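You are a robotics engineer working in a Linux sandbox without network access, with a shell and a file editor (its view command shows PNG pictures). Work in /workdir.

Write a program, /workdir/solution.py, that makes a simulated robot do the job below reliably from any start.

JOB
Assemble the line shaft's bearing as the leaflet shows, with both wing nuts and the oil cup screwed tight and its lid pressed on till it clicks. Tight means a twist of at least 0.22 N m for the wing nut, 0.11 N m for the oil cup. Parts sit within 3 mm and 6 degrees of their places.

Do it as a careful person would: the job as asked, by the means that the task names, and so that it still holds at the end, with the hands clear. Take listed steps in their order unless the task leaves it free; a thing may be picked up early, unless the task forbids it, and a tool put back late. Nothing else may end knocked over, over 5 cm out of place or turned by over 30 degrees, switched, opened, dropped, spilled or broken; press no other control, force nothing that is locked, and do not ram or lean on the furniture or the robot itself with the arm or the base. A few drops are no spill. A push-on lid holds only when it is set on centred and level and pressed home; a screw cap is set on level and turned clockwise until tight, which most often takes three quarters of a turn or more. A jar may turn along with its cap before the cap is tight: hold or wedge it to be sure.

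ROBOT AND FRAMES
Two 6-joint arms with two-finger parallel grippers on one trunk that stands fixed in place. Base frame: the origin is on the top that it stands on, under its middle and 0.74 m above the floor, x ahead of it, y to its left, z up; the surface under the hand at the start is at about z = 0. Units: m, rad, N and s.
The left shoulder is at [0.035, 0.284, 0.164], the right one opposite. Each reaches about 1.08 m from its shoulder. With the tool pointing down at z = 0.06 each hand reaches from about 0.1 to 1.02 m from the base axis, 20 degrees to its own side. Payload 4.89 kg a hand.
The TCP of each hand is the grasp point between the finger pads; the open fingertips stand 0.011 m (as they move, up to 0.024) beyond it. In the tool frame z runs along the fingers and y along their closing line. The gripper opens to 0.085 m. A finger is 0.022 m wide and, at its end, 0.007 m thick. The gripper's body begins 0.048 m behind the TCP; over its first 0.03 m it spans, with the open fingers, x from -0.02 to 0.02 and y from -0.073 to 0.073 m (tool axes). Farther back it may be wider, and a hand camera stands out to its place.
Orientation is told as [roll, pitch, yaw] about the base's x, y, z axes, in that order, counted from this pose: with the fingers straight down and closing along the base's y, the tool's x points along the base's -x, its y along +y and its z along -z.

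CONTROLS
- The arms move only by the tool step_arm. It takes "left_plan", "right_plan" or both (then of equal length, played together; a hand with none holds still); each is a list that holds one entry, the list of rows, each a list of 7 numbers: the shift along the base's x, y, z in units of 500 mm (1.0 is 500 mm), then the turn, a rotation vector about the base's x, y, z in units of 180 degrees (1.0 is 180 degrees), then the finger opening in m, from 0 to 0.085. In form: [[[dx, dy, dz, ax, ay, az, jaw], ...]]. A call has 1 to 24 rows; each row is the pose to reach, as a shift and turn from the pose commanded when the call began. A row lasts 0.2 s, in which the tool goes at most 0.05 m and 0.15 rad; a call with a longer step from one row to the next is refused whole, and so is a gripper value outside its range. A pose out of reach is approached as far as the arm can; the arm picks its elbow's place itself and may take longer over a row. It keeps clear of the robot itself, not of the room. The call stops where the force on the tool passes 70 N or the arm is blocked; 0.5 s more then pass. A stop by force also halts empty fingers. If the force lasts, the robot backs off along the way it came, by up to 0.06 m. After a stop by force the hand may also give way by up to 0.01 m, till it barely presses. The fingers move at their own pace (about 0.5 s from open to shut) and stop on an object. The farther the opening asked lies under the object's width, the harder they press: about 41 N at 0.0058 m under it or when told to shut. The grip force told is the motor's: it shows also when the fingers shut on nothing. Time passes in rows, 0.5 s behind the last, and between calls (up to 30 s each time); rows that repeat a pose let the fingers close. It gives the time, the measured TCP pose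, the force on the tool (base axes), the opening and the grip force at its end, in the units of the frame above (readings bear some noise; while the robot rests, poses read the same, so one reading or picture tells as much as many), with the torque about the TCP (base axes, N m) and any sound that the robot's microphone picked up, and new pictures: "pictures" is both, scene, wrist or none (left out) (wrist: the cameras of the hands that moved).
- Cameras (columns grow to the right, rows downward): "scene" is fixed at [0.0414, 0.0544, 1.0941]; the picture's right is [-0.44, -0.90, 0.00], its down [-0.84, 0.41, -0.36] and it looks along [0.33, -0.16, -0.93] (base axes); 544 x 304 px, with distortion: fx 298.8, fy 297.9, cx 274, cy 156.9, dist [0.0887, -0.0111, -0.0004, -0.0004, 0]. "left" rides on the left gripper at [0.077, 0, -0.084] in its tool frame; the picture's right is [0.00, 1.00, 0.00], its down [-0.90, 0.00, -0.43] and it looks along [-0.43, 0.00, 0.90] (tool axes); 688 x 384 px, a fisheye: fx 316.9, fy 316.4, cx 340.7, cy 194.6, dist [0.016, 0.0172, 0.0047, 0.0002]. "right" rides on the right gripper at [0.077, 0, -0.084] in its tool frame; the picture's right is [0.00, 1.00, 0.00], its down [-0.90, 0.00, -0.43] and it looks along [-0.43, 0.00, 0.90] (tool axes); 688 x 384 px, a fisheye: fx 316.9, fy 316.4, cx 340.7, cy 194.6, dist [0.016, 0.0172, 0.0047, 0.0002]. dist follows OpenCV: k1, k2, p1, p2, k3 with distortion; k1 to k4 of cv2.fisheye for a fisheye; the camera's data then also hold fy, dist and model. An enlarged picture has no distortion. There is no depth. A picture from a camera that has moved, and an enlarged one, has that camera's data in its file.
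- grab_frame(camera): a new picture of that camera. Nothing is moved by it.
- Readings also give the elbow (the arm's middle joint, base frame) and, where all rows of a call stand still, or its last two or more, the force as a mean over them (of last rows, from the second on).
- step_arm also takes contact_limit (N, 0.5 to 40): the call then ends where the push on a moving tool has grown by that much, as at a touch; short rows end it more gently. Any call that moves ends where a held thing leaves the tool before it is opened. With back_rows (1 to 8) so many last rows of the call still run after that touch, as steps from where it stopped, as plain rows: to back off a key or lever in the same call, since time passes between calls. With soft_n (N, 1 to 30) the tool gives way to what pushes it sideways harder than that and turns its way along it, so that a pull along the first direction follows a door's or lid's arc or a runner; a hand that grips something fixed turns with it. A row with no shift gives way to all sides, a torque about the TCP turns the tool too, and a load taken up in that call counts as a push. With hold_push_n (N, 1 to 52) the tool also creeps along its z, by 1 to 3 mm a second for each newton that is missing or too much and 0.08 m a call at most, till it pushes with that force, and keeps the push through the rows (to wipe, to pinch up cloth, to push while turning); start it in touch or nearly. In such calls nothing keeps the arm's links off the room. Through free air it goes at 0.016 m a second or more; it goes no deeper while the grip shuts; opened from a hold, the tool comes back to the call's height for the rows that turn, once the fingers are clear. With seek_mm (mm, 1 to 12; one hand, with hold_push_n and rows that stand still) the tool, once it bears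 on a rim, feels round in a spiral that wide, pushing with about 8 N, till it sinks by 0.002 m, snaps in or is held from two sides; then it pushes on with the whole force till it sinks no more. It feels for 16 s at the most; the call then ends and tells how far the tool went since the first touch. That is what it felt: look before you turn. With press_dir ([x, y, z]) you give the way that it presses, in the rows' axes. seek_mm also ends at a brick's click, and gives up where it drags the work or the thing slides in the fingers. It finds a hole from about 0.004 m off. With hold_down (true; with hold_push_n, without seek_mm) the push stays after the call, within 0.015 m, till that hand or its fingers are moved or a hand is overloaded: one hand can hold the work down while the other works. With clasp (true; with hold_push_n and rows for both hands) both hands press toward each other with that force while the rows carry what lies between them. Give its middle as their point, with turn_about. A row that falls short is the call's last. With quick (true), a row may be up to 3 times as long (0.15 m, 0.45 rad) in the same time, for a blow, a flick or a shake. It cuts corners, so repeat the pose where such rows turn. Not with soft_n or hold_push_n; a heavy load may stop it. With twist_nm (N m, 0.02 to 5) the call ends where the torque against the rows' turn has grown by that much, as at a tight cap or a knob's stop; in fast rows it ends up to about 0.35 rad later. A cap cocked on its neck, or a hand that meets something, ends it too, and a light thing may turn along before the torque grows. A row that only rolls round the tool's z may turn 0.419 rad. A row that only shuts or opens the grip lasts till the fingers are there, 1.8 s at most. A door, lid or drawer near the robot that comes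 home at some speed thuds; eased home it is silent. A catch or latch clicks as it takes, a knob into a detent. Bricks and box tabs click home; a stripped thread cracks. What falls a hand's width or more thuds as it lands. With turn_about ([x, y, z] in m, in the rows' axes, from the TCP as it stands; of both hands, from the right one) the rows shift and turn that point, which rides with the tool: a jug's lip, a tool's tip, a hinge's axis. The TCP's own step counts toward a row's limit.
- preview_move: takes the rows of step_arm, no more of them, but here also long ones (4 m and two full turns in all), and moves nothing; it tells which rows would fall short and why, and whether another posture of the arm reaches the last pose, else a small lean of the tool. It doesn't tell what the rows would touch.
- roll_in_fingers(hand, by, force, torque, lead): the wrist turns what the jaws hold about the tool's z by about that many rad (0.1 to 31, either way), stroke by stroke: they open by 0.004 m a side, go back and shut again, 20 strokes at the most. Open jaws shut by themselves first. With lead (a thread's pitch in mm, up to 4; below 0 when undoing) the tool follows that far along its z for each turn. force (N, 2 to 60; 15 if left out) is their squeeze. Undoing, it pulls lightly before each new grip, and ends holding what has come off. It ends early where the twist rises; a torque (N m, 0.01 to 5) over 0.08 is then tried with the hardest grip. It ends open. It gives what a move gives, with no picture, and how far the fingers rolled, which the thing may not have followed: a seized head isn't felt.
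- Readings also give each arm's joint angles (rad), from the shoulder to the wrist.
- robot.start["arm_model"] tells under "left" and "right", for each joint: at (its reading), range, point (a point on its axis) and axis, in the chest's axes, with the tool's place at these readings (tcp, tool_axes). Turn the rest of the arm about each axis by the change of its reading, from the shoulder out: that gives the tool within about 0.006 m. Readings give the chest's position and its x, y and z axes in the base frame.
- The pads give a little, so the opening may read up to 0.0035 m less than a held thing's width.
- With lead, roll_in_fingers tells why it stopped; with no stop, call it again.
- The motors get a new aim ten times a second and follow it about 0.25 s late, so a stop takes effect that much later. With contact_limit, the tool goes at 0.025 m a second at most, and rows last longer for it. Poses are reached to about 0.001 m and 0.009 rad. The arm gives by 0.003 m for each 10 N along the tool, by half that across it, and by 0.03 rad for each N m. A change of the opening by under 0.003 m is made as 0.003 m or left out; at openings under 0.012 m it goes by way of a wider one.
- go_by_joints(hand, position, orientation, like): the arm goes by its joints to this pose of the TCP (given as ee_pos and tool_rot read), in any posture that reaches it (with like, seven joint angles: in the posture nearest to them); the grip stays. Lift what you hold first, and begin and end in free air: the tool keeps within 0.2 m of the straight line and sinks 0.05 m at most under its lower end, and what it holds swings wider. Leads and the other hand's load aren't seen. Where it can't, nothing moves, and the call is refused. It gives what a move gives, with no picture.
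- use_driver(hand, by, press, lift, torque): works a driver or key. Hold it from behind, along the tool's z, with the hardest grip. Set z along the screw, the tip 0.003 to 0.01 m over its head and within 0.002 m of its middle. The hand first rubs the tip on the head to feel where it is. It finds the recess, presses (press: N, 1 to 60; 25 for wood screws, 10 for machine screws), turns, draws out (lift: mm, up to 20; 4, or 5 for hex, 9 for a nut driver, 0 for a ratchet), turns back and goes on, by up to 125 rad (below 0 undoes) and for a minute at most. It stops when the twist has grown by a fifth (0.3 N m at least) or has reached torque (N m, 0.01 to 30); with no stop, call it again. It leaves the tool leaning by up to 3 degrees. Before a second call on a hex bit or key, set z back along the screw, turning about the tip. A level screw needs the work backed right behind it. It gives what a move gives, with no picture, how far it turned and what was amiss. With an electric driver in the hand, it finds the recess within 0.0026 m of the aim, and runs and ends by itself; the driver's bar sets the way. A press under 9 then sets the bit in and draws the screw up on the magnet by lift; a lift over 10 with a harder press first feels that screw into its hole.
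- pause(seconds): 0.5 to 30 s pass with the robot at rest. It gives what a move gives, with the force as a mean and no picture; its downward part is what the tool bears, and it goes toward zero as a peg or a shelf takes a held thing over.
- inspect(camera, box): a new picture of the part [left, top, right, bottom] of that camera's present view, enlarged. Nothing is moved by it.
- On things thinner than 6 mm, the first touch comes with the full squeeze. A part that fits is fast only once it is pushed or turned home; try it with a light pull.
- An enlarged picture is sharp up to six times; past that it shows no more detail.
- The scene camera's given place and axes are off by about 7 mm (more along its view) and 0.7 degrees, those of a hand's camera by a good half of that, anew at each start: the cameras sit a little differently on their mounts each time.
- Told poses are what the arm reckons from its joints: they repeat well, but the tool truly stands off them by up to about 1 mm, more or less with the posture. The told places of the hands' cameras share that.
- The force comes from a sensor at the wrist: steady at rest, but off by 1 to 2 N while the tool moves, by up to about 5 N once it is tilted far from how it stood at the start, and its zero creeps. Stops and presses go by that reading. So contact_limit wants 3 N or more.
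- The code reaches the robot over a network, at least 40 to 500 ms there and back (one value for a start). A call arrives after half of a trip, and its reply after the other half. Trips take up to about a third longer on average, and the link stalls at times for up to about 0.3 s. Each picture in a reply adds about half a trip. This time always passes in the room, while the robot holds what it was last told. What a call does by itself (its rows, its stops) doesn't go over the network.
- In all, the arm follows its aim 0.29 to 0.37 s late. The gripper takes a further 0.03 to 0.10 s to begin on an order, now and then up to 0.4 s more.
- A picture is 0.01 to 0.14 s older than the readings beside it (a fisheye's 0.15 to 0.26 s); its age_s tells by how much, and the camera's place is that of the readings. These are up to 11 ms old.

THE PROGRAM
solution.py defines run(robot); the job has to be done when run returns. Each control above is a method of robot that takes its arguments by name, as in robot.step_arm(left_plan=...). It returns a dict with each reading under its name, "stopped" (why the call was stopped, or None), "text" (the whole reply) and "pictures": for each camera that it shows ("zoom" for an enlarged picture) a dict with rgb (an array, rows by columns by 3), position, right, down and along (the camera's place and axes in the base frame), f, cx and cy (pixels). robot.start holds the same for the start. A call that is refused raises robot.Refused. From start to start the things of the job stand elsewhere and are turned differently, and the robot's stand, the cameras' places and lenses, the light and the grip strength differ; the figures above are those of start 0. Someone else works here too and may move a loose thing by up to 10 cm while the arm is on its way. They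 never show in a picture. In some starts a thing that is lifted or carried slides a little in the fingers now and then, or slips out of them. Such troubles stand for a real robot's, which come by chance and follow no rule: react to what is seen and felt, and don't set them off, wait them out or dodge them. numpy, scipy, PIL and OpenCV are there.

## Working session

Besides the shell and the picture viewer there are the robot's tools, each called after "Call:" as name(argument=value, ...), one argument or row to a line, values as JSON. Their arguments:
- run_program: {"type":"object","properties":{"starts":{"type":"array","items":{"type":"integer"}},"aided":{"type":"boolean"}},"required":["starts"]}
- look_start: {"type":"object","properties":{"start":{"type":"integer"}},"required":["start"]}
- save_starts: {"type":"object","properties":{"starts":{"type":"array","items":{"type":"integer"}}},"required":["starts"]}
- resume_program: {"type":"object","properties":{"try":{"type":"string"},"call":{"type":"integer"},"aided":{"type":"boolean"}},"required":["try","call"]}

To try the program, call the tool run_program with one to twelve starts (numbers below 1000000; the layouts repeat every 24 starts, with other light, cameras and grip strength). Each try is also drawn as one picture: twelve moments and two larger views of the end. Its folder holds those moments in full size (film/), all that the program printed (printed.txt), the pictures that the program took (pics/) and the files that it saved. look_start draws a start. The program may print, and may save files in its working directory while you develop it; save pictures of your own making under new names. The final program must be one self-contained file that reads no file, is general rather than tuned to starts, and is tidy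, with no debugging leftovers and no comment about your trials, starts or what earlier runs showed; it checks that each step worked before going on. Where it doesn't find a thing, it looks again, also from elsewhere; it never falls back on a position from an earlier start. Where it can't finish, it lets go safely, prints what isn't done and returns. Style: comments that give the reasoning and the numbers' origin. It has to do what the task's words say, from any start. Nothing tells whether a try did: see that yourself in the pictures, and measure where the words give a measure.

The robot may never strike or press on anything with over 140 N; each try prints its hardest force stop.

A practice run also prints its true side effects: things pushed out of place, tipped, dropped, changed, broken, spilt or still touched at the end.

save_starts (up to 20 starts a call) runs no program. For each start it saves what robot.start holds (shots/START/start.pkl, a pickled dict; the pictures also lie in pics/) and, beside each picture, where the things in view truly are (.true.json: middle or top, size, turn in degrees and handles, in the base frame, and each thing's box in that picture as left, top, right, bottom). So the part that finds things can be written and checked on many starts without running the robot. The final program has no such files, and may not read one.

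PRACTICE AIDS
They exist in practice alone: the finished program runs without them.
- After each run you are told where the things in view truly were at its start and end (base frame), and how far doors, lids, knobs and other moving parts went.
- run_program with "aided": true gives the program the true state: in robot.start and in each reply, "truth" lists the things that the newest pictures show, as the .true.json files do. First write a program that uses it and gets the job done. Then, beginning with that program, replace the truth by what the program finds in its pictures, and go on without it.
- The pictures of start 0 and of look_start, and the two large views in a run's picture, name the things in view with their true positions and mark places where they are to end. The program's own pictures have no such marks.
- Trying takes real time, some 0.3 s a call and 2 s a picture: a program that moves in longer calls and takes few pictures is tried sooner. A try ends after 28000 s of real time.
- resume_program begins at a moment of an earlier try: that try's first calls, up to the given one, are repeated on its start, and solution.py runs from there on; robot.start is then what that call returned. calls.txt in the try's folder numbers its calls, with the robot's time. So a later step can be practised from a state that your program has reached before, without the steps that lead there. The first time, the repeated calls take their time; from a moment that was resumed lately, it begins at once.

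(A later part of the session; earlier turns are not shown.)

Call:
run_program(
  starts=[101,103,106,110],
  aided=true,
)

```text
start 101: the program ran to its end; ended at 1667 s after 991 calls; force stops 0; side effects: none; picture: runs/023_start101/film.png
truly, at the start (base frame, m): bearing pedestal middle [0.26, -0.068, 0.05], turned 3.0 degrees; half brass middle [0.188, 0.3, 0.013], turned 102.0 degrees; half brass middle [0.324, 0.175, 0.023], turned 90.0 degrees; collared shaft middle [0.396, 0.276, 0.023], turned 147.0 degrees; boxwood spacer middle [0.303, 0.08, 0.016], turned 118.0 degrees; boxwood spacer middle [0.222, 0.096, 0.016], turned 159.0 degrees; iron yoke middle [0.222, -0.378, 0.03], turned -23.0 degrees; wing nut middle [0.291, -0.491, 0.007], turned 24.0 degrees; wing nut middle [0.364, -0.451, 0.017], turned 13.0 degrees; oil cup middle [0.249, -0.234, 0.014], turned 109.0 degrees; oil cup lid middle [0.379, -0.262, 0.022], turned -115.0 degrees; stone dish middle [0.18, -0.85, 0.146], turned -14.0 degrees; bearing leaflet middle [0.535, -0.076, 0.133], turned -87.0 degrees; new carrot seed tin middle [0.37, -0.83, 0.141], turned -74.0 degrees; left bearing board middle [0.289, 0.173, 0.015], turned -90.0 degrees
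truly, at the end (base frame, m): bearing pedestal middle [0.26, -0.068, 0.05], turned 3.0 degrees; half brass middle [0.26, -0.068, 0.053], turned -177.0 degrees; half brass middle [0.26, -0.068, 0.078], turned -177.0 degrees; collared shaft middle [0.26, -0.069, 0.065], turned 3.0 degrees; boxwood spacer middle [0.2, -0.071, 0.072], turned 61.0 degrees; boxwood spacer middle [0.32, -0.065, 0.072], turned 128.0 degrees; iron yoke middle [0.261, -0.068, 0.097], turned 3.0 degrees; wing nut middle [0.2, -0.071, 0.102], turned 33.0 degrees; wing nut middle [0.32, -0.065, 0.102], turned 44.0 degrees; oil cup middle [0.261, -0.068, 0.13], turned -158.0 degrees; oil cup lid middle [0.261, -0.068, 0.155], turned 101.0 degrees; right bearing board middle [0.28, -0.365, 0.01], turned -90.0 degrees; new carrot seed tin middle [0.37, -0.83, 0.141], turned -74.0 degrees; stone dish middle [0.18, -0.85, 0.146], turned -14.0 degrees
0.6  1.3 -0.8]
   pulled 0.0
# checkpoint started6 at call 344, t 641, real 696
first wing nut: the first wing nut does not get tight
first wing nut: the first wing nut does not get tight
     twist 0.07 0.0248
     twist 0.19 0.026
     twist 0.26 0.0264
     twist 0.28 0.0264
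     twist 0.34 0.0267
     twist 0.09 0.0257
     twist 0.29 0.0267
     twist 0.68 0.0264
   verify 0.75 0.77 [-0.5  0.2  1.3] 0.032
    true-est [-0.   0.1  0.1] tilt 0 yaw 33.0
# checkpoint 6 at call 558, t 955, real 920
second wing nut
   glance [np.float64(0.75), np.float64(0.96)]
   examine nut 0.014 0.86 [ 0.3642 -0.4506  0.0179] 113.0
   plan right 1.5 0.0438 0.003 0.0185
   last look 0.84
   hand over 0.79 [ 1. 11.] 10.5
   hand over 0.78 [1. 7.] 10.8
   line up 0 0.72 0.61 15.7 38
   line up 1 0.67 0.68 1.0 4
   lower 0 -1.1 [-2.1  0.2 -3.1]
   pulled -0.00010000000000000286
# checkpoint started7 at call 616, t 1058, real 1019
second wing nut: the second wing nut does not get tight
second wing nut: the second wing nut does not get tight
     twist 0.01 0.0245
     twist 0.0 0.0245
     twist 0.07 0.0251
     twist 0.21 0.0264
     twist 0.31 0.0276
     twist 0.43 0.0279
     twist 0.67 0.0257
   verify 0.77 0.79 [0.  0.  0.7] 0.027
    true-est [ 0.6 -0.1 -0.2] tilt 0 yaw 44.0
# checkpoint 7 at call 831, t 1373, real 1246
oil cup
   glance [np.float64(0.76), np.float64(0.96)]
   examine cup 0.014 0.86 [ 0.2485 -0.2337  0.0145] 58.0
   plan right 0.8 0.0298 0.006 0.0298
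   last look 0.85
   hand over 0.85 [ 1. 15.] 3.3
   hand over 0.81 [ 1. 10.] 3.3
   line up 0 0.72 0.84 6.7 16
   line up 1 0.74 0.83 0.6 8
   lower 0 0.2 [-0.3  0.5 -0.1]
   pulled 0.0
# checkpoint started8 at call 889, t 1473, real 1356
     twist 0.09 0.0285
     twist 0.09 0.0285
     twist 0.11 0.0285
     twist 0.13 0.0285
     twist 0.14 0.0285
     twist 0.15 0.0285
     twist 0.16 0.0285
     twist 0.18 0.0285
     twist 0.17 0.0285
     twist 0.3 0.0288
   verify 0.81 0.85 [-0.1 -0.1  1.2] 0.002
    true-est [0.5 0.1 0.7] tilt 0 yaw -158.0
# checkpoint 8 at call 941, t 1569, real 1488
lid
   glance [np.float64(0.75), np.float64(0.96)]
   examine lid 0.014 0.87 [ 0.3788 -0.2621  0.0215] 0.0
   plan right 0.6 0.014 0.006 None
   last look 0.88
   line up 0 0.67 0.81 7.1 1
   line up 1 0.69 0.79 0.3 9
   lower 0 -0.8 [ 0.6 -0.2  0. ]
   verify 0.82 0.81 [-0.1 -0.1  0.9] 0.016
    true-est [1.6 0.1 1.2] tilt 0 yaw 101.0
# checkpoint 9 at call 990, t 1663, real 1571
real 1576 sim 1666.6 pictures 127

start 103: the program ran to its end; ended at 2036 s after 1081 calls; force stops 0; side effects: none; picture: runs/023_start103/film.png
truly, at the start (base frame, m): bearing pedestal middle [0.235, 0.095, 0.05], turned -164.0 degrees; half brass middle [0.443, 0.36, 0.018], turned 54.0 degrees; half brass middle [0.365, 0.337, 0.023], turned 90.0 degrees; collared shaft middle [0.243, 0.285, 0.028], turned 169.0 degrees; boxwood spacer middle [0.306, 0.36, 0.016], turned -13.0 degrees; boxwood spacer middle [0.106, 0.26, 0.006], turned 86.0 degrees; iron yoke middle [0.237, -0.139, 0.028], turned 1.0 degrees; wing nut middle [0.392, -0.158, 0.019], turned 97.0 degrees; wing nut middle [0.407, -0.33, 0.01], turned 92.0 degrees; oil cup middle [0.397, -0.086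, 0.018], turned 94.0 degrees; oil cup lid middle [0.369, -0.248, 0.022], turned -177.0 degrees; bearing leaflet middle [0.581, 0.056, 0.133], turned -87.0 degrees; right bearing board middle [0.337, -0.215, 0.01], turned -85.0 degrees; left bearing board middle [0.33, 0.335, 0.015], turned -90.0 degrees
truly, at the end (base frame, m): bearing pedestal middle [0.234, 0.095, 0.05], turned -164.0 degrees; half brass middle [0.235, 0.095, 0.053], turned -164.0 degrees; half brass middle [0.235, 0.095, 0.078], turned 16.0 degrees; collared shaft middle [0.235, 0.095, 0.065], turned -164.0 degrees; boxwood spacer middle [0.177, 0.078, 0.072], turned -101.0 degrees; boxwood spacer middle [0.292, 0.112, 0.072], turned -117.0 degrees; iron yoke middle [0.235, 0.095, 0.097], turned 16.0 degrees; wing nut middle [0.292, 0.112, 0.102], turned 63.0 degrees; wing nut middle [0.177, 0.078, 0.102], turned -139.0 degrees; oil cup middle [0.235, 0.095, 0.13], turned 170.0 degrees; oil cup lid middle [0.235, 0.095, 0.155], turned 83.0 degrees; new carrot seed tin middle [0.42, -0.68, 0.141], turned -74.0 degrees; stone dish middle [0.23, -0.7, 0.146], turned -14.0 degrees; left bearing board middle [0.33, 0.335, 0.015], turned -90.0 degrees; right bearing board middle [0.337, -0.215, 0.01], turned -85.0 degrees; cabbage seed drawer middle [0.372, -0.735, -0.037], slid to 0.0 (shut 0.0, open 0.195)
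truly, parts that move: cabbage seed drawer slides from 0 (shut) to 195 (open) mm: 0 at the start, 0 to 0 on the way, 0 at the end
 first wing nut does not get tight
first wing nut: the first wing nut does not get tight
     twist 0.01 0.025
     twist -0.01 0.025
     twist -0.01 0.025
     twist 0.01 0.025
     twist -0.01 0.0242
     twist -0.01 0.0242
     twist 0.01 0.0246
     twist -0.01 0.0242
     twist 0.11 0.0254
     twist 0.65 0.0261
   verify 0.69 0.75 [-1.1 -0.3  1.1] 0.018
    true-est [-0.  -0.6  0.3] tilt 0 yaw -140.0
# checkpoint 6 at call 621, t 1195, real 1055
second wing nut
   glance [np.float64(0.69), np.float64(0.91)]
   examine nut 0.014 0.84 [ 0.3032 -0.2613  0.0169] 112.0
   plan right 1.9 0.0438 0.003 0.0185
   last look 0.81
   hand over 0.79 [ 1. 13.] 10.8
   hand over 0.76 [ 1. 15.] 10.7
   line up 0 0.74 0.66 15.7 13
   line up 1 0.69 0.72 1.3 10
   line up 2 0.69 0.69 0.5 9
   lower 0 0.1 [ 2.2 -0.7  0.7]
   pulled 0.0
# checkpoint started7 at call 684, t 1320, real 1168
second wing nut: the second wing nut does not get tight
second wing nut: the second wing nut does not get tight
     twist 0.0 0.0246
     twist 0.0 0.0246
     twist 0.02 0.0246
     twist 0.0 0.0246
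     twist 0.0 0.0226
     twist 0.14 0.0242
     twist 0.34 0.0254
     twist 0.66 0.0261
   verify 0.7 0.77 [-0.3 -0.5  1.5] 0.01
    true-est [ 0.6 -0.5  0.6] tilt 0 yaw 63.0
# checkpoint 7 at call 917, t 1710, real 1450
oil cup
   glance [np.float64(0.71), np.float64(0.9)]
   examine cup 0.014 0.84 [ 0.396  -0.0852  0.0177] 101.0
   plan right 0.2 0.0298 0.006 0.0298
   last look 0.82
   hand over 0.76 [1. 5.] 3.8
   hand over 0.76 [1. 8.] 3.6
   line up 0 0.73 0.84 6.2 8
   line up 1 0.75 0.81 1.0 12
   line up 2 0.74 0.82 1.1 15
   line up 3 0.75 0.82 0.5 7
   lower 0 -0.3 [ 2.1 -0.8  0.2]
   pulled 0.0
# checkpoint started8 at call 983, t 1834, real 1584
     twist 0.13 0.0285
     twist 0.12 0.0285
     twist 0.16 0.0285
     twist 0.18 0.0285
     twist 0.22 0.0285
     twist 0.18 0.0285
     twist 0.18 0.0285
     twist 0.36 0.0285
   verify 0.81 0.84 [-0.3  0.2  1.5] 0.01
    true-est [ 1.1 -0.5  1.4] tilt 0 yaw 170.0
# checkpoint 8 at call 1033, t 1936, real 1719
lid
   glance [np.float64(0.69), np.float64(0.91)]
   examine lid 0.014 0.88 [ 0.3679 -0.2481  0.021 ] 1.0
   plan right 0.6 0.014 0.006 None
   last look 0.9
   line up 0 0.64 0.83 7.6 12
   line up 1 0.67 0.8 0.3 7
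   lower 0 -0.5 [-0.5 -1.2 -0.7]
   verify 0.84 0.84 [ 0.  -0.2  1.1] 0.009
    true-est [ 1.1 -0.5  1.9] tilt 0 yaw 83.0
# checkpoint 9 at call 1080, t 2031, real 1813
real 1819 sim 2035.9 pictures 141

start 106: the program ran to its end; ended at 2065 s after 984 calls; force stops 0; side effects: none; picture: runs/023_start106/film.png
truly, at the start (base frame, m): bearing pedestal middle [0.2, -0.001, 0.05], turned 167.0 degrees; half brass middle [0.339, 0.383, 0.019], turned 170.0 degrees; half brass middle [0.315, 0.287, 0.023], turned 90.0 degrees; collared shaft middle [0.234, 0.171, 0.023], turned -47.0 degrees; boxwood spacer middle [0.227, 0.39, 0.016], turned 2.0 degrees; boxwood spacer middle [0.159, 0.292, 0.006], turned 18.0 degrees; iron yoke middle [0.222, -0.362, 0.03], turned -41.0 degrees; wing nut middle [0.279, -0.212, 0.017], turned -71.0 degrees; wing nut middle [0.361, -0.15, 0.012], turned 178.0 degrees; oil cup middle [0.337, -0.403, 0.014], turned -128.0 degrees; oil cup lid middle [0.354, -0.26, 0.023], turned -73.0 degrees; bearing leaflet middle [0.535, -0.024, 0.133], turned -99.0 degrees; right bearing board middle [0.279, -0.264, 0.01], turned -90.0 degrees; left bearing board middle [0.28, 0.285, 0.015], turned -90.0 degrees; lantern leaflet middle [0.891, 0.27, 0.133], turned 90.0 degrees
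truly, at the end (base frame, m): bearing pedestal middle [0.2, -0.001, 0.05], turned 167.0 degrees; half brass middle [0.2, -0.001, 0.053], turned -13.0 degrees; half brass middle [0.2, -0.001, 0.078], turned -13.0 degrees; collared shaft middle [0.2, -0.001, 0.065], turned -13.0 degrees; boxwood spacer middle [0.258, -0.015, 0.072], turned 108.0 degrees; boxwood spacer middle [0.141, 0.013, 0.072], turned 137.0 degrees; iron yoke middle [0.2, -0.001, 0.097], turned 167.0 degrees; wing nut middle [0.258, -0.015, 0.102], turned 51.0 degrees; wing nut middle [0.141, 0.013, 0.102], turned 40.0 degrees; oil cup middle [0.2, -0.001, 0.13], turned -28.0 degrees; oil cup lid middle [0.2, -0.001, 0.155], turned -54.0 degrees; new carrot seed tin middle [0.37, -0.73, 0.141], turned -74.0 degrees; stone dish middle [0.18, -0.75, 0.146], turned -14.0 degrees; left bearing board middle [0.28, 0.285, 0.015], turned -90.0 degrees; right bearing board middle [0.279, -0.264, 0.01], turned -90.0 degrees
truly, parts that move: cabbage seed drawer slides from 0 (shut) to 195 (open) mm: 0 at the start, 0 to 0 on the way, 0 at the end

   line up 0 0.74 0.69 7.3 22
   line up 1 0.67 0.67 0.7 10
   lower 0 -0.4 [ 0.5 -0.5  2. ]
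   pulled 0.0
# checkpoint started6 at call 344, t 806, real 791
first wing nut: the first wing nut does not get tight
first wing nut: the first wing nut does not get tight
     twist 0.01 0.0235
     twist 0.02 0.0235
     twist -0.01 0.0235
     twist 0.01 0.0235
     twist 0.13 0.0247
     twist 0.05 0.0247
     twist 0.75 0.0247
   verify 0.72 0.76 [0.1 0.2 0.7] 0.011
    true-est [-0.1 -0.1  0.1] tilt 0 yaw 51.0
# checkpoint 6 at call 557, t 1208, real 1053
second wing nut
   glance [np.float64(0.72), np.float64(0.95)]
   examine nut 0.014 0.87 [ 0.3611 -0.1503  0.0129] 154.0
   plan right 1.3 0.0438 0.003 0.0185
   last look 0.86
   hand over 0.78 [ 1. 16.] 10.2
   hand over 0.78 [ 1. 13.] 10.0
   line up 0 0.75 0.68 15.0 48
   line up 1 0.67 0.69 0.3 5
   lower 0 -0.4 [ 0.6 -0.9  0.6]
   pulled 0.0
# checkpoint started7 at call 615, t 1333, real 1171
second wing nut: the second wing nut does not get tight
second wing nut: the second wing nut does not get tight
     twist -0.01 0.0228
     twist 0.0 0.0233
     twist 0.12 0.0245
     twist 0.02 0.024
     twist 0.14 0.0252
     twist -0.01 0.024
     twist 0.08 0.0252
     twist 0.59 0.0257
   verify 0.74 0.71 [-0.2  0.3  0.4] 0.013
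    true-est [-0.5  0.8  0.3] tilt 0 yaw 40.0
# checkpoint 7 at call 847, t 1770, real 1486
oil cup
   glance [np.float64(0.71), np.float64(0.96)]
   examine cup 0.014 0.84 [ 0.337  -0.4032  0.0142] 58.0
   plan right 1.6 0.0298 0.006 None
   last look 0.83
   line up 0 0.72 0.83 8.5 13
   line up 1 0.72 0.8 0.6 13
   lower 0 -0.3 [-1.2  0.9  1.2]
   pulled 0.0
# checkpoint started8 at call 885, t 1855, real 1573
     twist 0.08 0.0283
     twist 0.09 0.0283
     twist 0.11 0.0283
     twist 0.13 0.0283
     twist 0.16 0.0283
     twist 0.15 0.0283
     twist 0.17 0.0283
     twist 0.17 0.0283
     twist 0.19 0.0283
     twist 0.3 0.0283
   verify 0.81 0.84 [-0.2  0.   1.4] 0.006
    true-est [0.  0.2 1.1] tilt 0 yaw -28.0
# checkpoint 8 at call 937, t 1964, real 1714
lid
   glance [np.float64(0.71), np.float64(0.97)]
   examine lid 0.014 0.87 [ 0.3538 -0.2605  0.0228] 7.0
   plan right 0.7 0.014 0.006 None
   last look 0.91
   line up 0 0.65 0.85 7.4 17
   line up 1 0.69 0.82 0.3 6
   lower 0 -0.1 [-1.1 -0.7  3.2]
   verify 0.84 0.81 [-0.  -0.2  1. ] 0.006
    true-est [0.1 0.2 1.6] tilt 0 yaw -54.0
# checkpoint 9 at call 983, t 2060, real 1814
real 1820 sim 2065.1 pictures 121

start 110: the program ran to its end; ended at 2242 s after 1126 calls; force stops 0; side effects: none; picture: runs/023_start110/film.png
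truly, at the start (base frame, m): bearing pedestal middle [0.229, 0.005, 0.05], turned -24.0 degrees; half brass middle [0.375, 0.418, 0.016], turned 74.0 degrees; half brass middle [0.365, 0.287, 0.023], turned 90.0 degrees; collared shaft middle [0.216, 0.123, 0.018], turned -108.0 degrees; boxwood spacer middle [0.449, 0.359, 0.006], turned -146.0 degrees; boxwood spacer middle [0.311, 0.403, 0.012], turned -109.0 degrees; iron yoke middle [0.291, -0.189, 0.03], turned -146.0 degrees; wing nut middle [0.428, -0.135, 0.009], turned -90.0 degrees; wing nut middle [0.214, -0.304, 0.008], turned -135.0 degrees; oil cup middle [0.421, -0.414, 0.015], turned 165.0 degrees; oil cup lid middle [0.342, -0.295, 0.022], turned -46.0 degrees; bearing leaflet middle [0.572, -0.061, 0.133], turned -90.0 degrees; right bearing board middle [0.329, -0.264, 0.01], turned -87.0 degrees; left bearing board middle [0.33, 0.285, 0.015], turned -90.0 degrees
truly, at the end (base frame, m): bearing pedestal middle [0.229, 0.005, 0.05], turned -24.0 degrees; half brass middle [0.229, 0.005, 0.053], turned 156.0 degrees; half brass middle [0.229, 0.005, 0.078], turned -24.0 degrees; collared shaft middle [0.228, 0.005, 0.065], turned -24.0 degrees; boxwood spacer middle [0.284, -0.02, 0.072], turned 148.0 degrees; boxwood spacer middle [0.175, 0.029, 0.072], turned 96.0 degrees; iron yoke middle [0.229, 0.006, 0.097], turned 156.0 degrees; wing nut middle [0.284, -0.019, 0.102], turned -146.0 degrees; wing nut middle [0.174, 0.029, 0.102], turned -138.0 degrees; oil cup middle [0.229, 0.006, 0.13], turned 57.0 degrees; oil cup lid middle [0.229, 0.006, 0.155], turned 27.0 degrees; new carrot seed tin middle [0.42, -0.73, 0.141], turned -74.0 degrees; stone dish middle [0.23, -0.75, 0.146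], turned -14.0 degrees; left bearing board middle [0.33, 0.285, 0.015], turned -90.0 degrees; right bearing board middle [0.329, -0.264, 0.01], turned -87.0 degrees
truly, parts that move: cabbage seed drawer slides from 0 (shut) to 195 (open) mm: 0 at the start, 0 to 0 on the way, 0 at the end
ook 0.77
second wing nut: the nut lay where it could not be taken for mounting
   glance [np.float64(0.74), np.float64(0.95)]
   examine nut 0.014 0.86 [ 0.2993 -0.2395  0.017 ] 112.0
   plan right 1.6 0.0438 0.003 0.0185
   last look 0.87
   hand over 0.78 [ 1. 23.] 10.5
   hand over 0.79 [ 1. 32.] 10.5
   line up 0 0.76 0.68 13.8 23
   line up 1 0.67 0.68 0.6 12
   lower 0 -1.3 [-0.8  0.8 -0.3]
   pulled 0.0
# checkpoint started7 at call 690, t 1397, real 1238
second wing nut: the second wing nut does not get tight
     twist 0.0 0.0239
     twist 0.0 0.0239
     twist -0.01 0.0239
     twist 0.04 0.0245
     twist 0.23 0.0256
     twist 0.57 0.0259
   verify 0.72 0.73 [-0.3 -0.1  1.2] 0.008
    true-est [-0.7 -1.9  0.3] tilt 0 yaw -138.0
# checkpoint 7 at call 897, t 1756, real 1502
oil cup
   glance [np.float64(0.74), np.float64(0.95)]
   examine cup 0.014 0.82 [ 0.4212 -0.4141  0.0136] 90.0
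   plan right 0.5 0.0298 0.003 0.0298
   last look 0.86
oil cup: the cup has slipped out
   glance [np.float64(0.78), np.float64(0.94)]
   examine cup 0.014 0.32 [0.321  0.1982 0.0133] 70.0
   examine cup 0.035 0.28 [0.3267 0.1934 0.0179] 97.0
oil cup: the cup is not where it was
   found lid [ 0.342 -0.296  0.019] 0.77 true-est [-0.2  0.6  2.7] tilt 0 yaw -46.0
   found cup [0.352 0.151 0.015] 0.53 true-est [ 0.4 -0.4 -0.9] tilt 58 yaw 0.0
# checkpoint survey2 at call 972, t 1924, real 1639
   examine cup 0.014 0.82 [0.3518 0.1515 0.0142] 58.0
   plan left 0.8 0.0298 0.006 0.0298
   last look 0.84
   hand over 0.78 [ 3. 98.] 1.6
   hand over 0.77 [ 4. 90.] 1.5
   line up 0 0.75 0.83 7.5 28
   line up 1 0.75 0.81 0.7 6
   lower 0 -0.6 [3.  0.1 0.8]
   pulled 0.0
# checkpoint started8 at call 1028, t 2045, real 1787
     twist 0.12 0.0284
     twist 0.14 0.0284
     twist 0.15 0.0284
     twist 0.17 0.0284
     twist 0.16 0.0284
     twist 0.18 0.0284
     twist 0.18 0.0284
     twist 0.21 0.0284
     twist 0.65 0.0288
   verify 0.81 0.82 [-0.2  0.1  1.2] 0.008
    true-est [-0.8  0.   1.5] tilt 0 yaw 57.0
# checkpoint 8 at call 1079, t 2146, real 1914
lid
   glance [np.float64(0.74), np.float64(0.95)]
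   examine lid 0.014 0.89 [ 0.342  -0.2948  0.0209] 1.0
   plan right 0.6 0.014 0.006 None
   last look 0.91
   line up 0 0.69 0.81 8.3 81
   line up 1 0.7 0.79 0.2 12
   lower 0 0.5 [ 0.6 -1.2  4.4]
   verify 0.82 0.82 [-0.1 -0.3  1.2] 0.011
    true-est [-0.8  0.1  2. ] tilt 0 yaw 27.0
# checkpoint 9 at call 1125, t 2237, real 2000
real 2007 sim 2241.8 pictures 159
```

View /workdir/runs/023_start101/film.png

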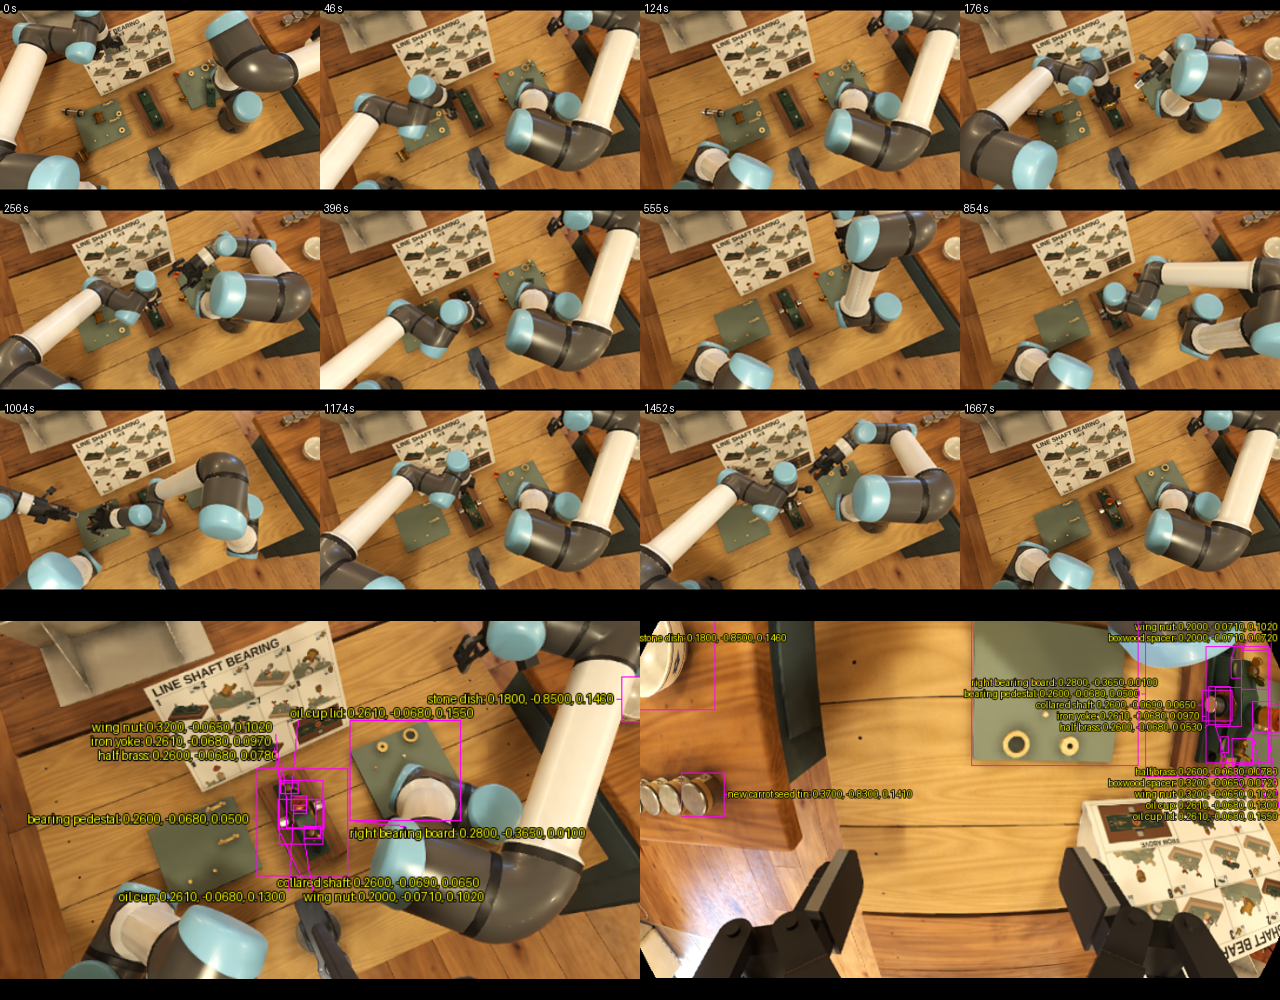

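```bash
cd /workdir
sed -n '/checkpoint started6/,/checkpoint 6/p' runs/023_start101/log.txt | cut -c1-210 | head -60
```

```text
# # checkpoint started6 at call 344, t 641, real 696
345 t646.5 step_arm left_plan=24 | [ 0.1977 -0.0719  0.1558] F[-0.1  0.5 -0.2] M[-0.08  0.   -0.01] w0.0248 g0.0
346 t647.8 step_arm left_plan=3 | [ 0.1977 -0.0722  0.1546] F[ 0.3  0.4 -0.3] M[-0.07  0.04  0.  ] w0.0248 g0.2
347 t648.7 step_arm left_plan=1 | [ 0.1977 -0.0721  0.1534] F[ 0.4  0.3 -0.3] M[-0.05  0.05  0.  ] w0.0248 g0.0
348 t650.5 step_arm left_plan=6 contact_limit=5 | [ 0.1969 -0.0719  0.1293] F[ 0.3  0.1 -0.4] M[-0.02  0.05  0.01] w0.0248 g0.0
349 t654.2 step_arm left_plan=15 twist_nm=0.15 | [ 0.1977 -0.0709  0.1288] F[ 1.7  2.1 -0.4] M[-0.01  0.    0.03] w0.0251 g0.3
350 t655.9 step_arm left_plan=5 twist_nm=0.15 | [ 0.1981 -0.0716  0.1287] F[ 2.   0.5 -0.7] M[-0.11 -0.03  0.02] w0.0251 g1.1
351 t657.2 step_arm left_plan=3 | [ 0.1975 -0.0715  0.1286] F[-0.3  0.3 -0.2] M[-0.05 -0.02 -0.02] w0.0248 g0.1
352 t658.0 step_arm left_plan=1 | [ 0.1975 -0.0714  0.1541] F[ 0.1  0.9 -0.8] M[-0.12  0.03 -0.01] w0.0248 g0.0
353 t659.7 step_arm left_plan=7 | [ 0.1969 -0.0725  0.1533] F[ 0.2  0.8 -0.6] M[-0.13  0.04 -0.02] w0.0248 g0.0 ['left hand out of reach, approached as far as the arm can: row 5 (row 5: joint 6 at its end (1 is
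354 t660.6 step_arm left_plan=8 contact_limit=5 | [ 0.196  -0.0722  0.1532] F[ 0.2  0.8 -0.4] M[-0.1   0.03 -0.01] w0.0248 g0.1 ['left hand out of reach, approached as far as the arm can: row 1 (row 1: joint 6 
355 t661.4 step_arm left_plan=8 | [ 0.1955 -0.0732  0.1531] F[ 0.1  0.8 -0.5] M[-0.1   0.02 -0.02] w0.0248 g0.0 ['left hand out of reach, approached as far as the arm can: row 1 (row 1: joint 6 at its end (1 is
356 t662.3 step_arm left_plan=5 | [ 0.194  -0.0736  0.1531] F[ 0.1  0.5 -0.7] M[-0.07  0.01 -0.02] w0.0248 g0.0 ['left hand out of reach, approached as far as the arm can: row 1 (row 1: joint 6 at its end (1 is
357 t663.2 step_arm left_plan=13 contact_limit=5 | [ 0.194  -0.0736  0.1531] F[ 0.1  0.7 -0.5] M[-0.1   0.02 -0.02] w0.0248 g0.1 ['left hand out of reach, approached as far as the arm can: row 1 (row 1: joint 6
358 t664.1 step_arm left_plan=13 | [ 0.1929 -0.074   0.1531] F[ 0.4  0.7 -0.3] M[-0.1   0.06 -0.02] w0.0248 g0.1 ['left hand out of reach, approached as far as the arm can: row 1 (row 1: joint 6 at its end (1 i
359 t665.0 step_arm left_plan=7 | [ 0.1925 -0.0749  0.1532] F[ 0.2  0.4 -0.3] M[-0.06  0.04 -0.01] w0.0248 g0.1 ['left hand out of reach, approached as far as the arm can: row 1 (row 1: joint 6 at its end (1 is
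360 t665.8 step_arm left_plan=19 contact_limit=5 | [ 0.1908 -0.0755  0.1529] F[ 0.6  0.4 -0.5] M[-0.05  0.08 -0.01] w0.0248 g0.1 ['left hand out of reach, approached as far as the arm can: row 1 (row 1: joint 6
361 t666.7 step_arm left_plan=19 | [ 0.1908 -0.0754  0.153 ] F[ 0.7  0.4 -0.5] M[-0.05  0.09 -0.02] w0.0248 g0.1 ['left hand out of reach, approached as far as the arm can: row 1 (row 1: joint 6 at its end (1 i
362 t669.0 step_arm left_plan=8 | [ 0.1997 -0.0721  0.1521] F[ 0.   0.7 -0.4] M[-0.12  0.   -0.02] w0.0248 g0.1
363 t670.3 step_arm left_plan=6 contact_limit=5 | [ 0.1994 -0.0721  0.1461] F[0.4 0.3 1. ] M[-0.07  0.05 -0.01] w0.0248 g0.0 ["stopped in row 4 (left hand): the force on the tool changed by as much as was asked
364 t671.2 step_arm left_plan=1 | [ 0.1997 -0.0707  0.1524] F[ 0.1 -0.1 -0.8] M[ 0.01  0.03 -0.03] w0.0248 g0.0
365 t673.5 step_arm left_plan=7 | [ 0.1998 -0.0708  0.1521] F[ 0.2  0.3 -0.6] M[-0.05  0.04 -0.01] w0.0248 g0.1
366 t675.4 step_arm left_plan=6 contact_limit=5 | [ 0.1989 -0.0713  0.129 ] F[0.1 0.3 0. ] M[-0.05  0.03  0.  ] w0.0248 g0.0
367 t679.0 step_arm left_plan=15 twist_nm=0.15 | [ 0.1995 -0.0705  0.1279] F[ 0.8  0.8 -0.3] M[-0.03  0.01  0.04] w0.0251 g0.8
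368 t680.7 step_arm left_plan=5 twist_nm=0.15 | [ 0.1999 -0.0709  0.1277] F[ 2.6 -0.2 -0.6] M[-0.03  0.03  0.03] w0.0251 g1.0
369 t682.0 step_arm left_plan=3 | [ 0.199  -0.0706  0.1278] F[ 0.5  0.3 -0.5] M[-0.05  0.08  0.  ] w0.0248 g0.1
370 t682.8 step_arm left_plan=1 | [ 0.199  -0.0707  0.1539] F[ 0.2  0.2 -1.3] M[-0.04  0.03 -0.03] w0.0248 g0.1
371 t684.5 step_arm left_plan=7 | [ 0.1984 -0.0715  0.1523] F[ 0.4  0.6 -0.4] M[-0.09  0.08 -0.01] w0.0248 g0.0 ['left hand out of reach, approached as far as the arm can: row 5 (row 5: joint 6 at its end (1 is
372 t685.4 step_arm left_plan=8 contact_limit=5 | [ 0.1973 -0.072   0.1523] F[ 0.7  0.8 -0.4] M[-0.13  0.12 -0.03] w0.0248 g0.0 ['left hand out of reach, approached as far as the arm can: row 1 (row 1: joint 6 
373 t686.3 step_arm left_plan=8 | [ 0.1973 -0.072   0.1522] F[ 0.6  0.9 -0.2] M[-0.13  0.1  -0.02] w0.0248 g0.0 ['left hand out of reach, approached as far as the arm can: row 1 (row 1: joint 6 at its end (1 is
374 t687.1 step_arm left_plan=5 | [ 0.1958 -0.0729  0.152 ] F[ 0.4  0.5 -0.5] M[-0.07  0.07 -0.01] w0.0248 g0.1 ['left hand out of reach, approached as far as the arm can: row 1 (row 1: joint 6 at its end (1 is
375 t688.0 step_arm left_plan=13 contact_limit=5 | [ 0.1954 -0.0736  0.1521] F[ 0.3  0.7 -0.5] M[-0.1   0.06 -0.01] w0.0248 g0.1 ['left hand out of reach, approached as far as the arm can: row 1 (row 1: joint 6
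376 t688.9 step_arm left_plan=13 | [ 0.1941 -0.0739  0.1521] F[-0.2  0.5 -0.5] M[-0.07  0.    0.  ] w0.0248 g0.1 ['left hand out of reach, approached as far as the arm can: row 1 (row 1: joint 6 at its end (1 i
377 t689.8 step_arm left_plan=7 | [ 0.1941 -0.0739  0.1521] F[-0.1  0.4 -0.3] M[-0.05  0.   -0.01] w0.0248 g0.1 ['left hand out of reach, approached as far as the arm can: row 1 (row 1: joint 6 at its end (1 is
378 t690.6 step_arm left_plan=19 contact_limit=5 | [ 0.1926 -0.0745  0.152 ] F[ 0.3  0.5 -0.3] M[-0.06  0.07 -0.02] w0.0248 g0.0 ['left hand out of reach, approached as far as the arm can: row 1 (row 1: joint 6
379 t691.5 step_arm left_plan=19 | [ 0.1923 -0.0755  0.152 ] F[ 0.4  0.6 -0.6] M[-0.09  0.05 -0.02] w0.0248 g0.0 ['left hand out of reach, approached as far as the arm can: row 1 (row 1: joint 6 at its end (1 i
380 t693.8 step_arm left_plan=8 | [ 0.199  -0.0716  0.1518] F[ 0.2  0.6 -0.6] M[-0.11  0.03 -0.03] w0.0248 g0.0
381 t695.1 step_arm left_plan=6 contact_limit=5 | [ 0.1988 -0.0713  0.1453] F[0.7 0.  0.7] M[-0.05  0.08  0.  ] w0.0248 g0.1 ["stopped in row 4 (left hand): the force on the tool changed by as much as was asked
382 t696.0 step_arm left_plan=1 | [ 0.1998 -0.0717  0.1515] F[ 0.6  0.7 -0.5] M[-0.09  0.1  -0.02] w0.0248 g0.0
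383 t697.9 step_arm left_plan=6 | [ 0.2    -0.0718  0.1518] F[ 0.1  0.6 -0.1] M[-0.1   0.02 -0.03] w0.0248 g0.1
384 t699.8 step_arm left_plan=6 contact_limit=5 | [ 0.2003 -0.071   0.1276] F[ 0.6  0.7 -0.2] M[-0.12  0.06  0.  ] w0.0248 g0.1
385 t703.5 step_arm left_plan=15 twist_nm=0.15 | [ 0.1998 -0.071   0.1271] F[ 0.3  0.4 -0.4] M[-0.02  0.01  0.02] w0.0251 g0.8
386 t705.1 step_arm left_plan=5 twist_nm=0.15 | [ 0.2002 -0.0713  0.127 ] F[ 0.8  0.5 -0.2] M[-0.06  0.08  0.03] w0.0251 g0.5
387 t706.4 step_arm left_plan=3 | [ 0.2001 -0.0713  0.1268] F[ 0.1  0.5 -0.6] M[-0.08  0.03 -0.03] w0.0248 g0.0
388 t707.3 step_arm left_plan=1 | [ 0.2    -0.0707  0.1534] F[ 0.5  0.5 -0.7] M[-0.08  0.07 -0.02] w0.0248 g0.0
389 t708.9 step_arm left_plan=7 | [ 0.1981 -0.0724  0.1519] F[ 0.4  0.5 -0.8] M[-0.08  0.07 -0.04] w0.0248 g0.1 ['left hand out of reach, approached as far as the arm can: row 5 (row 5: joint 6 at its end (1 is
390 t709.8 step_arm left_plan=8 contact_limit=5 | [ 0.1981 -0.0723  0.1519] F[ 0.4  0.7 -0.7] M[-0.11  0.06 -0.04] w0.0248 g0.2 ['left hand out of reach, approached as far as the arm can: row 1 (row 1: joint 6 
391 t710.7 step_arm left_plan=8 | [ 0.1968 -0.0728  0.1517] F[ 0.2  0.5 -0.6] M[-0.05  0.05 -0.02] w0.0248 g0.1 ['left hand out of reach, approached as far as the arm can: row 1 (row 1: joint 6 at its end (1 is
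392 t711.6 step_arm left_plan=5 | [ 0.1963 -0.0735  0.1519] F[ 0.5  0.8 -0.7] M[-0.1   0.08 -0.03] w0.0248 g0.0 ['left hand out of reach, approached as far as the arm can: row 1 (row 1: joint 6 at its end (1 is
393 t712.4 step_arm left_plan=13 contact_limit=5 | [ 0.1953 -0.0733  0.1516] F[ 0.8  0.8 -0.5] M[-0.1   0.13 -0.02] w0.0248 g0.1 ['left hand out of reach, approached as far as the arm can: row 1 (row 1: joint 6
394 t713.3 step_arm left_plan=13 | [ 0.1952 -0.074   0.1516] F[ 0.9  0.7 -0.7] M[-0.09  0.15  0.  ] w0.0248 g0.1 ['left hand out of reach, approached as far as the arm can: row 1 (row 1: joint 6 at its end (1 i
395 t714.2 step_arm left_plan=7 | [ 0.1936 -0.0748  0.1516] F[ 0.8  0.7 -0.5] M[-0.09  0.14 -0.02] w0.0248 g0.0 ['left hand out of reach, approached as far as the arm can: row 1 (row 1: joint 6 at its end (1 is
396 t715.0 step_arm left_plan=19 contact_limit=5 | [ 0.1936 -0.0748  0.1516] F[ 0.7  0.6 -0.5] M[-0.09  0.13 -0.02] w0.0248 g0.1 ['left hand out of reach, approached as far as the arm can: row 1 (row 1: joint 6
397 t715.9 step_arm left_plan=19 | [ 0.1922 -0.0752  0.1516] F[ 0.7  0.7 -0.7] M[-0.07  0.11 -0.03] w0.0248 g0.1 ['left hand out of reach, approached as far as the arm can: row 1 (row 1: joint 6 at its end (1 i
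398 t718.2 step_arm left_plan=8 | [ 0.1996 -0.0716  0.1514] F[ 0.3  0.1 -0.5] M[-0.03  0.02 -0.02] w0.0248 g0.0
399 t719.6 step_arm left_plan=6 contact_limit=5 | [ 0.1998 -0.0716  0.144 ] F[ 0.5  0.4 -1. ] M[-0.07  0.08 -0.02] w0.0248 g0.0 ["stopped in row 4 (left hand): the force on the tool changed by as much as was as
400 t720.5 step_arm left_plan=1 | [ 0.1991 -0.0715  0.1513] F[ 0.5  0.6 -0.6] M[-0.09  0.07 -0.03] w0.0248 g0.1
401 t722.3 step_arm left_plan=6 | [ 0.1991 -0.0715  0.151 ] F[ 0.2  0.6 -0.7] M[-0.06  0.04 -0.02] w0.0248 g0.1
402 t724.2 step_arm left_plan=6 contact_limit=5 | [ 0.1991 -0.0715  0.127 ] F[0.3 0.1 0.1] M[-0.02  0.04  0.01] w0.0248 g0.1
403 t727.9 step_arm left_plan=15 twist_nm=0.15 | [ 0.1996 -0.0712  0.1267] F[ 1.5  2.3 -0.2] M[-0.05  0.    0.04] w0.0251 g1.0
```

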